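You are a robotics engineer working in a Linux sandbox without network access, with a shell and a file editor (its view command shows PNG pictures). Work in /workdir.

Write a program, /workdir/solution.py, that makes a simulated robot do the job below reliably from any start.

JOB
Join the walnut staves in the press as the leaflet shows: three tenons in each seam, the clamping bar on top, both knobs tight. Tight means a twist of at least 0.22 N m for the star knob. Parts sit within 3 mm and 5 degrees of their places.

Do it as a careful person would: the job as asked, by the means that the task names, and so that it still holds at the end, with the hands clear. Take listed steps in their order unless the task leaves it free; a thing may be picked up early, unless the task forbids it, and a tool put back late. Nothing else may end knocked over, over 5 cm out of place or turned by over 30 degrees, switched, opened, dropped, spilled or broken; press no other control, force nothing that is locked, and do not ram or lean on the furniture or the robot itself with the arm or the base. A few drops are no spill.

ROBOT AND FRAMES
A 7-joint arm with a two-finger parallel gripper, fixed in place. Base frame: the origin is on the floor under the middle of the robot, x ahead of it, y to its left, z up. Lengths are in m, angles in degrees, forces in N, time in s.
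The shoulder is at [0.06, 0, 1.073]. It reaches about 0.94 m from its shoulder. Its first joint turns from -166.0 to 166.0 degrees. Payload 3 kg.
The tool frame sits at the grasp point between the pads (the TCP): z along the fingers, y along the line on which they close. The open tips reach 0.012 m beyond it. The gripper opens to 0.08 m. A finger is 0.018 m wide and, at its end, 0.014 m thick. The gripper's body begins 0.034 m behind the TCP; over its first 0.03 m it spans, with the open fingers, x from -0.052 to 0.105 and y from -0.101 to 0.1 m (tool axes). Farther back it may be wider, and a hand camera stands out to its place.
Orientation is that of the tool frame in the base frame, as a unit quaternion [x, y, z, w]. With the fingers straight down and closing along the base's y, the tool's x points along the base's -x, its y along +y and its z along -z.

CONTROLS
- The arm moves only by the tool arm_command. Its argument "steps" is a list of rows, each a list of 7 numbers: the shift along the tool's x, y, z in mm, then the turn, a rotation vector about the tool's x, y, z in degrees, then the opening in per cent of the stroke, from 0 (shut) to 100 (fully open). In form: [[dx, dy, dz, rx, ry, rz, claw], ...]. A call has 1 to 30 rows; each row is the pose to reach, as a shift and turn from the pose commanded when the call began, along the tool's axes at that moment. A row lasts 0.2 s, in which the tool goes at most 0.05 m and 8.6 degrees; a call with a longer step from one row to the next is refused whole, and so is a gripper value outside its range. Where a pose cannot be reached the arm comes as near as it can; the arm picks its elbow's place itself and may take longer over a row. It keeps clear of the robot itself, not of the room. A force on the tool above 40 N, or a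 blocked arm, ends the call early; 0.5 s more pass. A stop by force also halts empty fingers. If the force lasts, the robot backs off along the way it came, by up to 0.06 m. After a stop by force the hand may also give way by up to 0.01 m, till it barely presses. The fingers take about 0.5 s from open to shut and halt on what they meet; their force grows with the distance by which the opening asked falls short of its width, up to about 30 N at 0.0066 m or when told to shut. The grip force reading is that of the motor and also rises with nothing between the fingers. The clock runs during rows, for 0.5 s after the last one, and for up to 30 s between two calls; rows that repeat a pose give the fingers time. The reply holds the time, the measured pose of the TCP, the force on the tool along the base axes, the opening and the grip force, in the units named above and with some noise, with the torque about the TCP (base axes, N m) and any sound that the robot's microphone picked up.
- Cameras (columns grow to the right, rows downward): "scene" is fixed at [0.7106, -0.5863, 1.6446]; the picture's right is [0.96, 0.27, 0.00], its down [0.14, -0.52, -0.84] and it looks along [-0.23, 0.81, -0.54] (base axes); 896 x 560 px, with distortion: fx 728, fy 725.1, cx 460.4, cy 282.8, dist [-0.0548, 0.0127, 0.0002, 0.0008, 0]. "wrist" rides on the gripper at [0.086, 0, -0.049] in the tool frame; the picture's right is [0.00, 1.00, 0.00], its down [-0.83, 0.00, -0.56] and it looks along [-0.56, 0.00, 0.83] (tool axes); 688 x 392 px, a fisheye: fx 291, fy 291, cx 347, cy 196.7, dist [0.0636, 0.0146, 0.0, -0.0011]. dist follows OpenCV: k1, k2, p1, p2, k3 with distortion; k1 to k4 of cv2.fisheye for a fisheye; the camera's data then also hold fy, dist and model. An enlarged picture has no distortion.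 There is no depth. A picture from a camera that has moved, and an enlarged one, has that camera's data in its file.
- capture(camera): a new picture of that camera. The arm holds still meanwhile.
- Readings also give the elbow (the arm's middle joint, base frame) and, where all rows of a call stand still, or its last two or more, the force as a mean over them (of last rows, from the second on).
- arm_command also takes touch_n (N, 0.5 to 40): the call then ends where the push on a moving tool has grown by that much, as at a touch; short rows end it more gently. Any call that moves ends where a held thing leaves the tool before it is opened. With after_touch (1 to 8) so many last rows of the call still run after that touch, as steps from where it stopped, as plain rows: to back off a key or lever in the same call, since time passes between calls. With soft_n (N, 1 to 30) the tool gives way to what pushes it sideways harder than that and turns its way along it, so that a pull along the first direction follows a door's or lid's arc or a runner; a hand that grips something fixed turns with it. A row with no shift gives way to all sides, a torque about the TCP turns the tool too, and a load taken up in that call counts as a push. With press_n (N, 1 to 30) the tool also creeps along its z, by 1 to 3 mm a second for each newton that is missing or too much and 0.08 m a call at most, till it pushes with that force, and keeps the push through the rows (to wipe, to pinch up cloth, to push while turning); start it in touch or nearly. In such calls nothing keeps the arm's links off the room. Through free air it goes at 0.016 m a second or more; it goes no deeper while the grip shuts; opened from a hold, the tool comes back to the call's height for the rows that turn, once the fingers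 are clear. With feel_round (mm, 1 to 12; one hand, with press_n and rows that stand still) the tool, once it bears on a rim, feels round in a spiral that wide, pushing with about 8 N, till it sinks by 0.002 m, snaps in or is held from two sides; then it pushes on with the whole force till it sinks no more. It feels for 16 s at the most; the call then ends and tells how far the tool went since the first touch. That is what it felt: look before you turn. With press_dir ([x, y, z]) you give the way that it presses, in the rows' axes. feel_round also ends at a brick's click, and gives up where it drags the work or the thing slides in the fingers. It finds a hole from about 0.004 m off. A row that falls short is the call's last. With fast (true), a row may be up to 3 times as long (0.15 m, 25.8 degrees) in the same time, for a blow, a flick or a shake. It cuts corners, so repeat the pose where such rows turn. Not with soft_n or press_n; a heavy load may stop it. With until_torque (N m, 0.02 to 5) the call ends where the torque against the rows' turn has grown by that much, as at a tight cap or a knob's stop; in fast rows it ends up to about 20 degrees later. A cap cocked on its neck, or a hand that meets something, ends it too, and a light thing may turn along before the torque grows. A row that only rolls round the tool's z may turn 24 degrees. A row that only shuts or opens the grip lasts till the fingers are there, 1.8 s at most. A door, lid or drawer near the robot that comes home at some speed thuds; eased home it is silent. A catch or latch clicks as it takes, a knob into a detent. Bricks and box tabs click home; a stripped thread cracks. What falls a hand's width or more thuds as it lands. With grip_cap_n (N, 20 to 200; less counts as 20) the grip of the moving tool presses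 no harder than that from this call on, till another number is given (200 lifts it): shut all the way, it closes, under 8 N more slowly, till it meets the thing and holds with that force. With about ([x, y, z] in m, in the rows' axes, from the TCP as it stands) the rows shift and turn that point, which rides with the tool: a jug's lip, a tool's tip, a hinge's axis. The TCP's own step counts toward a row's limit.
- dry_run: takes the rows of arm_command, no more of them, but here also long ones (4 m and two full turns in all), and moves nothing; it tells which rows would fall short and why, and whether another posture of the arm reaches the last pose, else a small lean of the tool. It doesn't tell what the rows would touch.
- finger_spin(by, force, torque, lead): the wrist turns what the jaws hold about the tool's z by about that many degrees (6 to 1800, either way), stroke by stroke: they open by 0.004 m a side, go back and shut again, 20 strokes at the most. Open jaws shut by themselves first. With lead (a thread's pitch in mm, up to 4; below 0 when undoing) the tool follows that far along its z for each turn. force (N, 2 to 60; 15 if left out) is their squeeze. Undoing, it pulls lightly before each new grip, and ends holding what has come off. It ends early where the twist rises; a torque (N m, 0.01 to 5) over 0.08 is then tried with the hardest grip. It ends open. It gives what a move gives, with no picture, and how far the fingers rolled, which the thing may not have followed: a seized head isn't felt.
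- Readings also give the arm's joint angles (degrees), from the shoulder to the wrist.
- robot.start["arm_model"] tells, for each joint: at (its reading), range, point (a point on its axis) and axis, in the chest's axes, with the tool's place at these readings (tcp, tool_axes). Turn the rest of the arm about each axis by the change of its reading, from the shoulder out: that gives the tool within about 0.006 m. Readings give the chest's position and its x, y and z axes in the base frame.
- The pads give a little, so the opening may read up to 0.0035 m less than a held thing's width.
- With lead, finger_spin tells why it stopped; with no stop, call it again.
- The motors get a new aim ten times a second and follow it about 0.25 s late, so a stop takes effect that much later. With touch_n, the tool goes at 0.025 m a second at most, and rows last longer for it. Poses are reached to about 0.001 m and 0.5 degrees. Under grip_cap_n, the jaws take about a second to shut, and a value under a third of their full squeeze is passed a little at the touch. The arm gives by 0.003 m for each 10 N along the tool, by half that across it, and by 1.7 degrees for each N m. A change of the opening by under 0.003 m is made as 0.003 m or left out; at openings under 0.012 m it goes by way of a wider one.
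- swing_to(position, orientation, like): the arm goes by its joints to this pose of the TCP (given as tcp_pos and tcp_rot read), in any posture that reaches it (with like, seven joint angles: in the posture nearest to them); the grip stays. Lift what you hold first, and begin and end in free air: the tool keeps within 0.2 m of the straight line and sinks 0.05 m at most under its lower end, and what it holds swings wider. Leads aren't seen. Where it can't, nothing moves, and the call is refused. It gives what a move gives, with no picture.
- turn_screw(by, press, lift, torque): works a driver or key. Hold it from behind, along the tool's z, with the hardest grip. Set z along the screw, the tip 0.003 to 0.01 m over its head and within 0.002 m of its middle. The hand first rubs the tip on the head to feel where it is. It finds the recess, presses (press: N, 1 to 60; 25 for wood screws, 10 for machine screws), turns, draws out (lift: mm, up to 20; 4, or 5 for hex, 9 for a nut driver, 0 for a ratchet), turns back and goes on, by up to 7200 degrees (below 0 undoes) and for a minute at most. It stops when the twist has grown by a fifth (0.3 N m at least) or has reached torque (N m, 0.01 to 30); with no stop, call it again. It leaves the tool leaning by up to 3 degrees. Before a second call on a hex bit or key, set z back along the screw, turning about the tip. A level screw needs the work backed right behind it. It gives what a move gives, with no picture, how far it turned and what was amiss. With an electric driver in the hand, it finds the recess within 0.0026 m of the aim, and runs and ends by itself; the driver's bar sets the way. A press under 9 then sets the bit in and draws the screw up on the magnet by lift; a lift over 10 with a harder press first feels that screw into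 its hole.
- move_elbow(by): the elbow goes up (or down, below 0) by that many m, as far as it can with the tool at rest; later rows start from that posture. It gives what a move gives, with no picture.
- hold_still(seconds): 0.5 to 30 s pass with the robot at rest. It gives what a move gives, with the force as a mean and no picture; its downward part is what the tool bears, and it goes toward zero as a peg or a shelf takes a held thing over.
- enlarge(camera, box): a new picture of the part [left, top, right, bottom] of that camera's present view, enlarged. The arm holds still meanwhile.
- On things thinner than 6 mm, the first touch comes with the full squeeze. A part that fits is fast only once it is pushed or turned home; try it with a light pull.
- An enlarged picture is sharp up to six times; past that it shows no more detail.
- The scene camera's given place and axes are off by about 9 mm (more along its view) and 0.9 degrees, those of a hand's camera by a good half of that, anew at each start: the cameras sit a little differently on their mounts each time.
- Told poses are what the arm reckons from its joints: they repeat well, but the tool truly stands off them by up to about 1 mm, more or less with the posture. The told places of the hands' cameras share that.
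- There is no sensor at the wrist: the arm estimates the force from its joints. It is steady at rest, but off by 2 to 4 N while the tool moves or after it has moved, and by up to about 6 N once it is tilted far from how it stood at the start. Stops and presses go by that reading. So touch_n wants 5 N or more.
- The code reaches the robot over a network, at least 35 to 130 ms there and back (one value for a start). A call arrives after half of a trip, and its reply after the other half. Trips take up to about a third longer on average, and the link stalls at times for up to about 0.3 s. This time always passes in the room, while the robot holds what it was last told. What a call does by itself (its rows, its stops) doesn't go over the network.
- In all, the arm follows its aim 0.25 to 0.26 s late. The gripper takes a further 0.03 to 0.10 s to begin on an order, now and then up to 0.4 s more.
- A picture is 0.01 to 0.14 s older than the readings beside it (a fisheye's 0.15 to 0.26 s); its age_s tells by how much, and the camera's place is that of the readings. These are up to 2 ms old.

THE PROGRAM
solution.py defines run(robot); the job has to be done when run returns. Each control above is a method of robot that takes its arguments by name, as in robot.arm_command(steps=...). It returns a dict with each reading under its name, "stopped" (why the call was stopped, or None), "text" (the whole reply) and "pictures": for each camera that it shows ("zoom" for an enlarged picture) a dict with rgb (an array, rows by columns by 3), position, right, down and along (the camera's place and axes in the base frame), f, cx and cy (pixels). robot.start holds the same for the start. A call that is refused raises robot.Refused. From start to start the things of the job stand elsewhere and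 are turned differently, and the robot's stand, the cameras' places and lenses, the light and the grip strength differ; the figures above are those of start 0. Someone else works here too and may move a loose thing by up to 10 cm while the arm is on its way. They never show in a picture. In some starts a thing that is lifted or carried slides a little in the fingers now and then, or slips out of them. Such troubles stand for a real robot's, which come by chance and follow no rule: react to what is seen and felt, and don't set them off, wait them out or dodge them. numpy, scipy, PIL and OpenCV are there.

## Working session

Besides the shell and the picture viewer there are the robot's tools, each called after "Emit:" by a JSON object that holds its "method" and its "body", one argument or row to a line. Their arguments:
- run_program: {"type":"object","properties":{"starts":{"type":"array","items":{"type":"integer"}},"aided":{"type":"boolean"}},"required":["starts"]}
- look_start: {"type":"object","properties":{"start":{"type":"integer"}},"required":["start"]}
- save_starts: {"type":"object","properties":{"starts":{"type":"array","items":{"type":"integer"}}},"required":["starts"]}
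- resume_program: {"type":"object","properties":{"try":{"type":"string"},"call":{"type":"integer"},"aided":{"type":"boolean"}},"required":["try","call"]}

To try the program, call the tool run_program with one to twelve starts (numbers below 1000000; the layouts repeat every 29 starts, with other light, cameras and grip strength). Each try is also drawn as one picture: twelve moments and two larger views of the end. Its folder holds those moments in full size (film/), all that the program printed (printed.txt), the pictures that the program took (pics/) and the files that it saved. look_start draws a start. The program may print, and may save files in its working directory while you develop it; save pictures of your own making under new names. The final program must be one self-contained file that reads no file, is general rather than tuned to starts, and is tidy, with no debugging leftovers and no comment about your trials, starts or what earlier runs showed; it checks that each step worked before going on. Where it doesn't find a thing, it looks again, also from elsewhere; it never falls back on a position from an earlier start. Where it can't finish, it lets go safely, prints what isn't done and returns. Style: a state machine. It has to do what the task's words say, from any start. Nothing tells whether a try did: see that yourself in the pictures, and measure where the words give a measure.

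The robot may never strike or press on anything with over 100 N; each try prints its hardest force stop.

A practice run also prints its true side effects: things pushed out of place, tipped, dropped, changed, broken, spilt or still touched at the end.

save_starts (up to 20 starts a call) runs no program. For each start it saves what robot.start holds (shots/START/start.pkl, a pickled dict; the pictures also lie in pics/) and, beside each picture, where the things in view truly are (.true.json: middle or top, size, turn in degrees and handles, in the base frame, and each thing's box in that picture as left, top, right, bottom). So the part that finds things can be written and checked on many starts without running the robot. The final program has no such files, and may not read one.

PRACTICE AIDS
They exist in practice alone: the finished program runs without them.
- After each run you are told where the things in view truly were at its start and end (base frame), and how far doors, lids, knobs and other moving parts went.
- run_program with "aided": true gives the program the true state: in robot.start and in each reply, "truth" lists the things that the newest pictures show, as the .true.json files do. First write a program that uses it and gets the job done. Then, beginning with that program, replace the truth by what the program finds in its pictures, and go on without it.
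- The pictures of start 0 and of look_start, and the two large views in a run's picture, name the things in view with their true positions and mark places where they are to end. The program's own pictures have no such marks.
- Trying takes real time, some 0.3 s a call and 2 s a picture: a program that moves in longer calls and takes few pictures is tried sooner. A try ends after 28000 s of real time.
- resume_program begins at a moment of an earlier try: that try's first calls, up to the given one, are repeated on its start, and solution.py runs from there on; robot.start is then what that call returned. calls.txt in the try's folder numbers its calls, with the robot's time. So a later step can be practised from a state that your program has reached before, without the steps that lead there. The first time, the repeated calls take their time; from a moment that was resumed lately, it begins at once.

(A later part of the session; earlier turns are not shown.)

View /workdir/view/a.png

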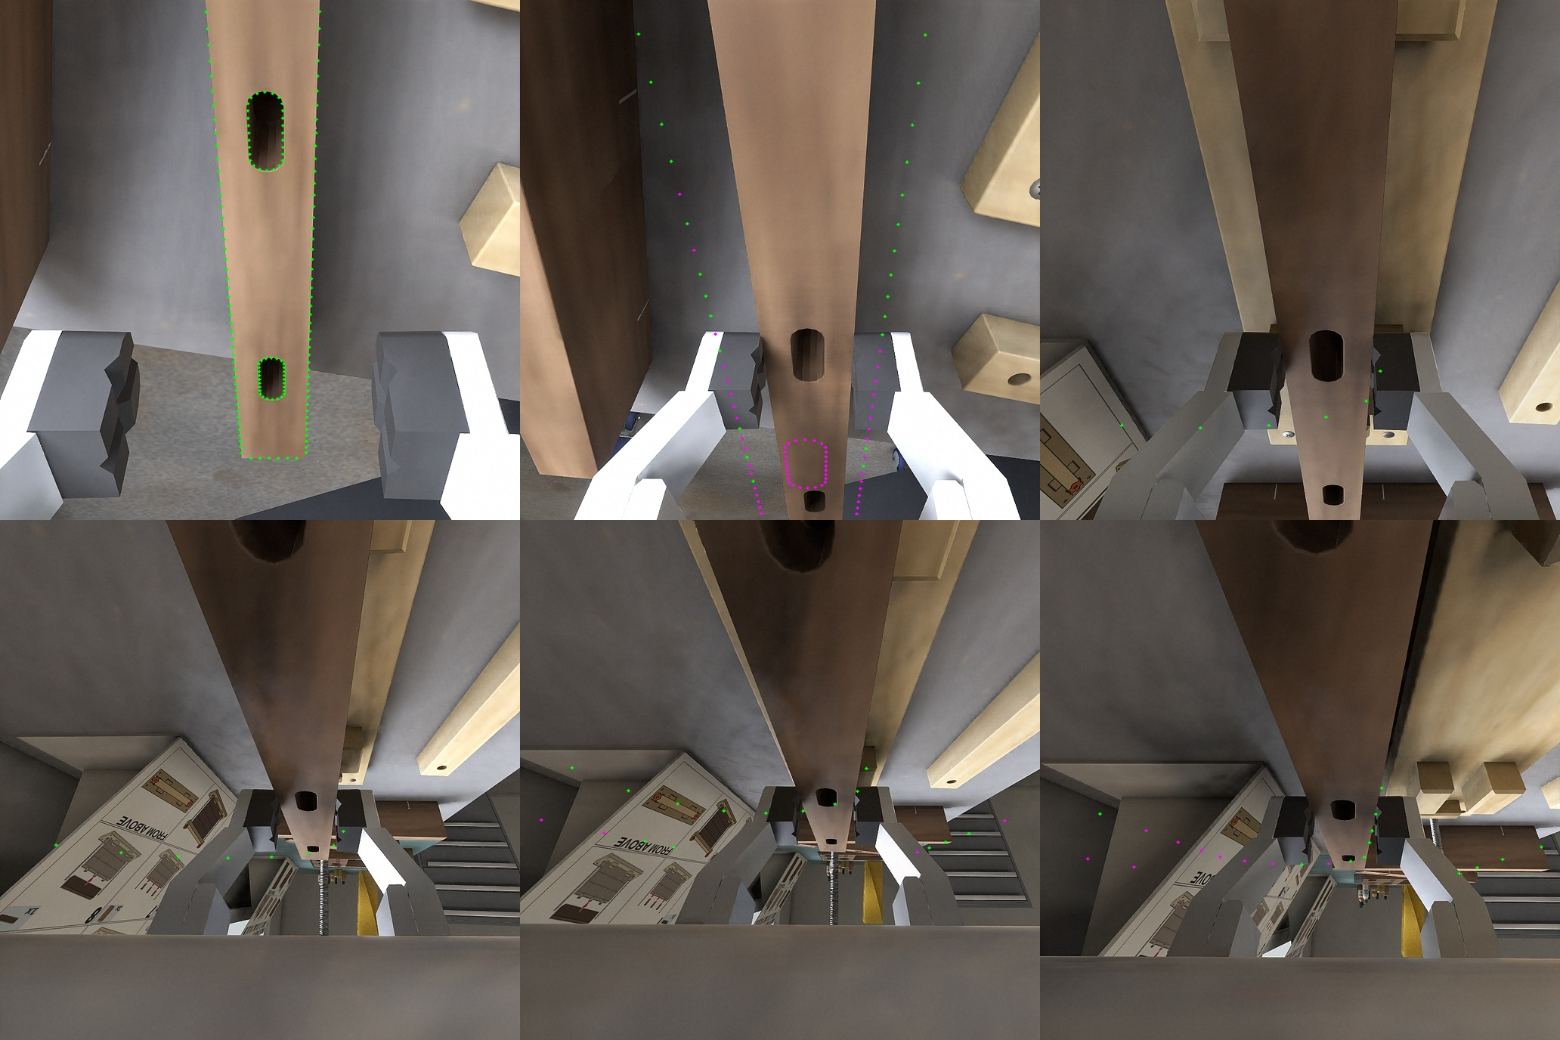

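```bash
cd /workdir; wc -l src/*.py; cat src/60_bench.py
```

```text
    19 src/00_head.py
    79 src/10_geometry.py
    97 src/20_shapes.py
   134 src/25_parts.py
   300 src/30_vision.py
   258 src/40_arm.py
    82 src/45_room.py
    42 src/50_eyes.py
   105 src/55_find.py
   377 src/60_bench.py
   163 src/65_grips.py
   332 src/70_plan.py
   295 src/75_look.py
   416 src/80_job.py
  2699 total
# ---------------------------------------------------------------- the bench and what is on it


class Kind:
    """A sort of part: its shape, size, colour, and the turn about its upright after which it looks the same."""

    def __init__(self, name, shape, size, material, period=180.0):
        self.name, self.shape, self.material, self.period = name, shape, material, period
        self.length, self.width, self.height = size
        self.is_long = self.length > 4 * self.width
        self.centre = shift(z=-self.height / 2)
        self.turned_over = self.centre @ turn(y=180) @ inverse(self.centre)


STAVE_SIZE = (STAVE_LENGTH, STAVE_THICKNESS, STAVE_HEIGHT)
FIRST_STAVE = Kind("first outer stave", stave_shape(above=True, below=False), STAVE_SIZE, walnut)
INNER_STAVE = Kind("inner stave", stave_shape(above=True, below=True), STAVE_SIZE, walnut)
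LAST_STAVE = Kind("last outer stave", stave_shape(above=False, below=True), STAVE_SIZE, walnut)
MORTISED_STAVE = Kind("stave with mortises", FIRST_STAVE.shape, STAVE_SIZE, walnut)
TENON = Kind("tenon", tenon_shape(), (TENON_WIDTH, TENON_THICKNESS, TENON_LENGTH), beech)
BAR = Kind("bar", bar_shape(), (BAR_LENGTH, BAR_WIDTH, BAR_HEIGHT), maple)
KNOB = Kind("knob", knob_shape(), (34 * MM, 34 * MM, KNOB_HEIGHT), orange, 60.0)
RACK = Kind("rack", rack_shape(), (RACK_LENGTH, RACK_WIDTH, RACK_HEIGHT), maple)
STAVES = (FIRST_STAVE, INNER_STAVE, LAST_STAVE, MORTISED_STAVE)
PLAIN = (LAST_STAVE, BAR)
REVERSIBLE = (INNER_STAVE, TENON, BAR)

# The bench and its surroundings in the press's frame, whose y points away from the robot.
BENCH_LOW, BENCH_HIGH = np.array([-0.6, -0.25]), np.array([0.6, 0.385])
SURROUNDINGS = np.array([((-1.5, -0.27, -0.5), (0.62, 0.6, -PRESS_HEIGHT)),    # the top
                         ((-1.5, -0.27, -0.5), (-0.68, 0.6, 0.05)),            # things on the next bench
                         ((-1.5, 0.35, -0.5), (1.5, 0.6, 1.5)),                # the wall and the window
                         ((0.65, -0.03, -0.5), (1.2, 0.6, 1.0))])              # the extractor
LEAFLET_LINE = shift(0, 0.165, -PRESS_HEIGHT) @ turn(x=LEAFLET_RISE)


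class Part(Body):
    """A part of some kind. One that has fallen may lie in any way, and keeps the views in which it was found."""

    def __init__(self, kind, pose, sightings=()):
        super().__init__(kind.shape, pose)
        self.kind, self.sightings = kind, sightings

    def become(self, kind):
        self.kind, self.shape = kind, kind.shape

    def middle(self):
        return self.pose @ self.kind.centre

    def outline(self, margin=0.0):
        return box_points(self.middle(), np.array([self.kind.length, self.kind.width, self.kind.height]) / 2 + margin)


def resting(kind, pose):
    """A part's pose, raised or lowered till it touches the bench."""
    return raised(pose, TABLE - apply(pose, kind.shape.point)[:, 2].min())


def right_way_up(kind, pose):
    """Of two poses that are the same for a reversible part, the more upright one."""
    return pose @ kind.turned_over if kind in REVERSIBLE and lean_of(pose) > 90 else pose


def obstacle(pose, boxes):
    """A body that is only kept clear of."""
    shape = Shape()
    shape.bulk = np.array(boxes)
    return Body(shape, pose)


STANDING = (20 * MM, 20 * MM, 0.4 * MM, 0.08, 0.08, 10.0)
IN_HAND = (5 * MM, 0.5 * MM, 3 * MM, 1.0, 2.0, 1.0)
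GOOD_FIT, SURE_FIT = 0.55, 0.68
SPOT_HEIGHT = 5 * MM


def fit_standing(part, views, others, doubt=4 * MM, tolerance=0.6 * MM):
    """Fits a part that stands on a level surface to the views; tells how well it then agrees with them."""
    turning = min(math.degrees(doubt / part.shape.radius), part.kind.period / 4)
    search(part, views, (doubt, doubt, 0, 0, 0, turning), others)
    if part.kind.is_long:
        refine({part: (part.pose.copy(), STANDING)}, views, others, reaches=(2 * MM,))
        search(part, views, (3 * doubt, 0, 0, 0, 0, 0), others)
    refine({part: (part.pose.copy(), STANDING)}, views, others)
    return quality_of(part, views, others, tolerance)


def fit_freely(part, views, others):
    """Fits a part that may lie in any way to the views. One that nearly lies on a face does so, if they allow it."""
    turning = math.degrees(1 * MM / part.shape.radius)
    search(part, views, (1 * MM,) * 3 + (turning,) * 3, others)
    refine({part: (part.pose.copy(), (3 * MM,) * 3 + (5.0,) * 3)}, views, others)
    axis = max(np.vstack([part.pose.T[:3, :3], -part.pose.T[:3, :3]]), key=lambda axis: axis[2])
    if axis[2] > 0.95:
        middle = shift(*part.middle()[:3, 3])
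        level = Part(part.kind, middle @ turn(*np.degrees(np.cross(axis, UP))) @ inverse(middle) @ part.pose)
        refine({level: (level.pose.copy(), in_own_axes((3 * MM,) * 3 + (0.08, 0.08, 5.0), level.pose))}, views, others)
        if quality_of(level, views, others) > quality_of(part, views, others) - 0.05:
            part.pose = level.pose


def fit_in_hand(part, view):
    """Fits a held part, which may have slid between the pads, to a view; keeps its pose if the view tells nothing.

    A long part lies flat against the pads. Where the view shows neither an end nor a mortise of it, the grip is
    taken to be where it was along it.
    """
    before, trials = part.pose, []
    rocking = 7.0 if part.kind is KNOB else 0.3
    for slide in itertools.product((0, 6, -6, 12, -12), (0, 4, 8, -4), (0, 8, -8, 16, -16, 24, -24)):
        part.pose = shift(slide[0] * MM, 0, slide[1] * MM) @ turn(y=slide[2]) @ before
        search(part, [view], in_own_axes((2 * MM, 0.3 * MM, 1.5 * MM, rocking, 2.5, rocking), part.pose))
        refine({part: (part.pose.copy(), in_own_axes(IN_HAND, part.pose))}, [view])
        if part.kind.is_long and agreement(part, [view], tags=["end", "mortise"])[1] < 8:
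            part.pose = part.pose @ shift(inverse(part.pose)[0, 3] - inverse(before)[0, 3])
        trials.append((evidence(part, view) - 0.03 * np.linalg.norm((part.pose - before)[:3, 3]) / MM, part.pose))
    part.pose = max(trials, key=lambda trial: trial[0])[1]
    if agreement(part, [view])[0] < 0.75:
        part.pose = before
    if part.kind.is_long:
        part.pose = part.pose @ turn(x=wrap(math.degrees(math.atan2(part.pose[1, 2], part.pose[1, 1])), 90))


def quality_of(part, views, others, tolerance=0.6 * MM):
    """How well the views confirm a part's pose, from 0 to 1. Its ends have to be confirmed as well."""
    share, count = agreement(part, views, others, tolerance=tolerance)
    end_share, end_count = agreement(part, views, others, ["end"], 1.5 * tolerance)
    return min(share * min(1.0, count / (0.15 * len(part.shape.point))), end_share + 0.2 if end_count > 3 else 1.0)


def colour_share(part, views, others):
    """How much of what the views show at a part's place has the colour of its material."""
    size = np.array([part.kind.length, part.kind.width, part.kind.height])
    points = np.vstack([box_points(part.middle(), size * inset) for inset in (0.2, 0.35)])
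    shares = np.concatenate([sample(colour_image(view, part.kind.material), view.pixels(points[None]))[0, view.sees(points, others)]
                             for view in views])
    return shares.mean() if len(shares) else 0.0


def find_parts(kind, count, views, frame, half, known):
    """Up to count parts of a kind that stand on the bench within half of the frame, the clearest first."""
    top = TABLE + kind.height
    plan = Plan(views, kind.material, frame, half, (top - 0.5 * kind.height, top))
    for body in known:
        plan.blank(body)
    found = []
    for _ in range(count):
        trials = []
        for pose in plan.rectangles(kind.length, kind.width, 4, kind.period):
            part = Part(kind, pose)
            quality = fit_standing(part, views, [*known, *found], tolerance=1 * MM)
            trials.append((1.0 if kind is KNOB else quality, part))
            if trials[-1][0] > 0.85:
                break
        quality, part = max(trials, key=lambda trial: trial[0], default=(0, None))
        if quality < (SURE_FIT if kind.is_long else GOOD_FIT):
            break
        found.append(part)
        plan.blank(part)
    return found


def silhouette(kind, view, spot, known):
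    """The outline pixels of what has a kind of part's colour near a spot."""
    reach = (kind.shape.radius + 0.015) * view.scale(spot)
    near = [outline for outline in patches(view, kind.material, known)
            if np.linalg.norm(outline.mean(axis=0) - view.pixels(spot)) < reach]
    return [pixel for outline in near if cv2.contourArea(outline) > 0.2 * cv2.contourArea(near[0]) for pixel in outline]


def poses_by_silhouette(kind, spot, views, known):
    """Poses at which a part near a spot would have the silhouettes that the views show in its colour."""
    ways, points = circle(1.0, 16).T, apply(inverse(kind.centre), kind.shape.point[::2])
    outlines = [silhouette(kind, view, spot, known) for view in views]
    if not all(outlines):
        return
    extents = [(np.array(outline) @ ways).max(axis=0) for outline in outlines]
    scales = [view.scale(spot) * MM for view in views]

    def misfit(twist, start):
        placed = apply(start @ from_twist(twist), points)
        return np.concatenate([((view.pixels(placed) @ ways).max(axis=0) - extent) / scale
                               for view, extent, scale in zip(views, extents, scales)])

    for tilt in ((0, 0), (45, 0), (90, 0), (0, 45), (0, 90), *([(135, 0), (180, 0)] if kind is KNOB else [])):
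        starts = [upright(*spot, yaw) @ turn(*tilt) for yaw in range(0, 360, 30)]
        fits = [least_squares(misfit, np.zeros(6), x_scale=[MM] * 3 + [3] * 3, loss="soft_l1", max_nfev=20, args=[start])
                for start in starts]
        start, fit = min(zip(starts, fits), key=lambda pair: pair[1].cost)
        yield start @ from_twist(fit.x) @ inverse(kind.centre)


def poses_at_rest(kind, spot, views, others):
    """Poses at which a small part that rests on a face, on the level at a spot, matches the edges in the views."""
    level = spot[2] - SPOT_HEIGHT if spot[2] > TABLE + 2 * SPOT_HEIGHT else TABLE
    for tilt, yaw in itertools.product((0, 180 if kind is KNOB else 90), np.arange(0, kind.period, 15)):
        part = Part(kind, raised(resting(kind, upright(*spot, yaw) @ turn(x=tilt) @ inverse(kind.centre)), level - TABLE))
        for size in (1.0, 0.3):
            search(part, views, size * in_own_axes((6 * MM, 6 * MM, 0.7 * MM, 0, 0, 7.0), part.pose), others)
        yield part.pose


def find_fallen(kind, spot, views, known, others):
    """A part of a kind that lies in any way near a spot, or None."""
    poses = list(poses_by_silhouette(kind, spot, views, known))
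    if not kind.is_long:
        poses += poses_at_rest(kind, spot, views, others)
    if kind not in REVERSIBLE:
        poses += [pose @ kind.turned_over for pose in poses]
    parts = [Part(kind, right_way_up(kind, pose), views) for pose in poses]
    for part in parts:
        fit_freely(part, views, others)
    parts = [part for part in parts if quality_of(part, views, others) > SURE_FIT and colour_share(part, views, others) > 0.5]
    return max(parts, key=lambda part: quality_of(part, views, others, 0.3 * MM), default=None)


def brightness(view, points):
    return sample(view.contrast_image(0.7), view.pixels(points))[..., 0]


def mortise_darkness(stave, views, others):
    """How much darker than the wood a stave's top is at the places of mortises (as a logarithm)."""
    places = MORTISE_PITCH * np.arange(-1, 2)[:, None] + np.array([0, 4, -4, 25, -25]) * MM
    points = apply(stave.pose, places[..., None] * [1, 0, 0])
    steps = []
    for view in views:
        light = brightness(view, points)
        seen = view.sees(points.reshape(-1, 3) + 1 * MM * UP, others).reshape(places.shape).all(axis=1)
        steps += list((light[:, 3:].mean(axis=1) - light[:, :3].mean(axis=1))[seen])
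    return float(np.median(steps)) if steps else math.nan


def tick_points(stave, lower):
    """Sample points across the places of a stave's six upper or lower chalk ticks: tick, height, offset."""
    side, place, height, offset = np.meshgrid((1, -1), (-1, 0, 1), np.linspace(3, 10, 8), np.linspace(-4, 4, 41), indexing="ij")
    points = np.stack([place * MORTISE_PITCH + offset * MM, side * STAVE_THICKNESS / 2,
                       height * MM - STAVE_HEIGHT if lower else -height * MM], axis=-1)
    return apply(stave.pose, points.reshape(6, 8, 41, 3))


def tick_ratios(stave, view, others):
    """For each upper chalk tick that the view shows clearly, how the tick below it compares."""
    ratios = []
    for pair in zip(tick_points(stave, False), tick_points(stave, True)):
        if all(view.sees(points[::7, ::20].reshape(-1, 3), [stave, *others]).all() for points in pair):
            profiles = [brightness(view, points).mean(axis=0) for points in pair]
            upper, lower = (np.max(profile[12:29] - (profile[4:21] + profile[20:37]) / 2) for profile in profiles)
            if upper > 0.05:
                ratios.append(lower / upper)
    return ratios


def job_steps():
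    """The parts in the leaflet's order, each with its place in the press's frame."""
    steps = []
    for level, kind in enumerate((FIRST_STAVE, INNER_STAVE, INNER_STAVE, LAST_STAVE), 1):
        top = level * STAVE_HEIGHT
        steps.append((kind, shift(z=top)))
        if kind is not LAST_STAVE:
            steps += [(TENON, shift(place * MORTISE_PITCH, 0, top + TENON_OUT)) for place in (-1, 0, 1)]
    steps.append((BAR, shift(z=top + BAR_HEIGHT)))
    return steps + [(KNOB, shift(end * ROD_PLACE, 0, ROD_HEIGHT + KNOB_HEIGHT - KNOB_CATCH)) for end in (-1, 1)]


KNOB_CATCH = 7.5 * MM
STEPS = job_steps()
BAR_STEP = len(STEPS) - 3


class Bench:
    """What is known of the things on the bench: the loose parts, the built ones in their order, and doubtful places."""

    def __init__(self, press, shoulder):
        self.press = press
        self.leaflet = None
        self.back = obstacle(press.pose @ LEAFLET_LINE, [((-0.6, 0, -0.12), (0.6, LEAFLET_HEIGHT, 0.015))])
        self.surroundings = obstacle(press.pose, SURROUNDINGS)
        self.robot = obstacle(shift(*shoulder), [((-0.2, -0.13, -0.6), (0.11, 0.13, 0.12))])
        self.rack = self.held = None
        self.loose, self.built, self.shunned = [], [], []

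    def things(self, *without):
        things = [self.press, self.leaflet, self.rack, *self.loose, *self.built]
        return [thing for thing in things if thing is not None and thing not in without]

    def obstacles(self, *without):
        """All that the arm has to keep clear of; while the leaflet is not found, it may be anywhere along the back."""
        fixed = [self.surroundings, self.robot, *self.shunned] + ([] if self.leaflet else [self.back])
        return [thing for thing in fixed if thing not in without] + self.things(*without)

    def in_view(self, *without):
        """All that may hide something from a camera."""
        return self.things(*without) + [part for part in [self.held] if part not in (None, *without)]

    def lookalikes(self, kind):
        """The known things that have a kind of part's colour, or pictures of it."""
        alike = [thing for thing in self.things(self.press, self.leaflet) if thing.kind.material is kind.material]
        return alike + [self.leaflet or self.back] + ([self.press] if kind.material is maple else [])

    def missing(self):
        """The parts that are still needed, and neither on the bench nor in the hand."""
        needed = collections.Counter(kind for kind, _ in STEPS[len(self.built):])
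        return needed - collections.Counter(part.kind for part in (*self.loose, self.held) if part)

    def sort_outer_staves(self, views):
        """An outer stave that stands upside down has been taken for the other one."""
        for seen, kind in itertools.permutations((FIRST_STAVE, LAST_STAVE)):
            staves = [part for part in self.loose if part.kind is seen]
            if self.missing()[kind] and len(staves) > len(self.turns().get(seen, ())):
                self.forget(staves[-1])
                self.loose.append(Part(kind, staves[-1].pose @ kind.turned_over, views))

    def in_rack(self, part):
        return (part.kind is TENON and self.rack is not None and lean_of(part.pose) < 10
                and min(np.linalg.norm((self.rack.pose @ slot - part.pose)[:3, 3]) for slot in RACK_SLOTS) < 0.012)

    def is_inside_press(self, point):
        return Blocks([(self.press.pose, self.press.shape.solids)]).gaps_to_points(point[None])[0] == 0

    def has_dropped_home(self, part):
        """Whether a fallen part is the one that is due and sits in its seat. A knob has yet to take its thread."""
        kind, place = STEPS[len(self.built)]
        pose = inverse(place) @ self.local(part.pose)
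        return part.kind is kind is not KNOB and np.linalg.norm(pose[:3, 3]) < 2.5 * MM and abs(pose[0, 0]) * pose[2, 2] > 0.99

    def forget(self, part):
        """Strikes off a thing that is not where it was, but keeps clear of its place. The rack goes with its tenons."""
        gone = [other for other in self.loose if other is part or part is self.rack and self.in_rack(other)]
        self.loose = [other for other in self.loose if other not in gone]
        self.shunned.append(part)
        if part is self.rack:
            self.rack = None

    def take(self, part, tool):
        self.loose.remove(part)
        self.held, part.held, part.pose, part.sightings = part, True, inverse(tool) @ part.pose, ()

    def put(self, tool, among):
        """The held part comes to stand where it is, among the loose or the built parts: upright, if it nearly is so."""
        part, pose = self.held, right_way_up(self.held.kind, tool @ self.held.pose)
        if lean_of(pose) < 45:
            pose = upright(*pose[:3, 3], yaw_of(pose))
        self.held, part.held, part.pose = None, False, pose if among is self.built else resting(part.kind, pose)
        among.append(part)

    def local(self, pose):
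        return inverse(self.press.pose) @ pose

    def support(self):
        """The newest stave, with the place that it should have."""
        staves = [(part, place) for part, (kind, place) in zip(self.built, STEPS) if kind in STAVES]
        return staves[-1] if staves else (self.press, np.eye(4))

    def knob_play(self):
        """How far the newest knob stands above the bar; none while no knob is fitted."""
        if len(self.built) <= BAR_STEP + 1:
            return 0.0
        return (self.local(self.built[-1].pose) - STEPS[BAR_STEP][1])[2, 3] - KNOB_HEIGHT

    def turns(self):
        """The steps that are still to do, by the kind of part that they take."""
        turns = {}
        for step in range(len(self.built), len(STEPS)):
            turns.setdefault(STEPS[step][0], []).append(step)
        return turns

    def foreseen(self, step, *without):
        """The obstacles that there will be when a step is due."""
        turns = self.turns()
        gone = [part for part in self.loose if turns.get(part.kind, [step])[-1] < step]
        coming = [Part(kind, self.press.pose @ place) for kind, place in STEPS[len(self.built):step]]
        return self.obstacles(*gone, *without) + coming

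    def on_top(self, points, margin=0.0):
        """Whether all the points lie over the bench top, that far from its edges."""
        points = apply(inverse(self.press.pose), points)[..., :2]
        return bool(np.all((points > BENCH_LOW + margin) & (points < BENCH_HIGH - margin)))
```

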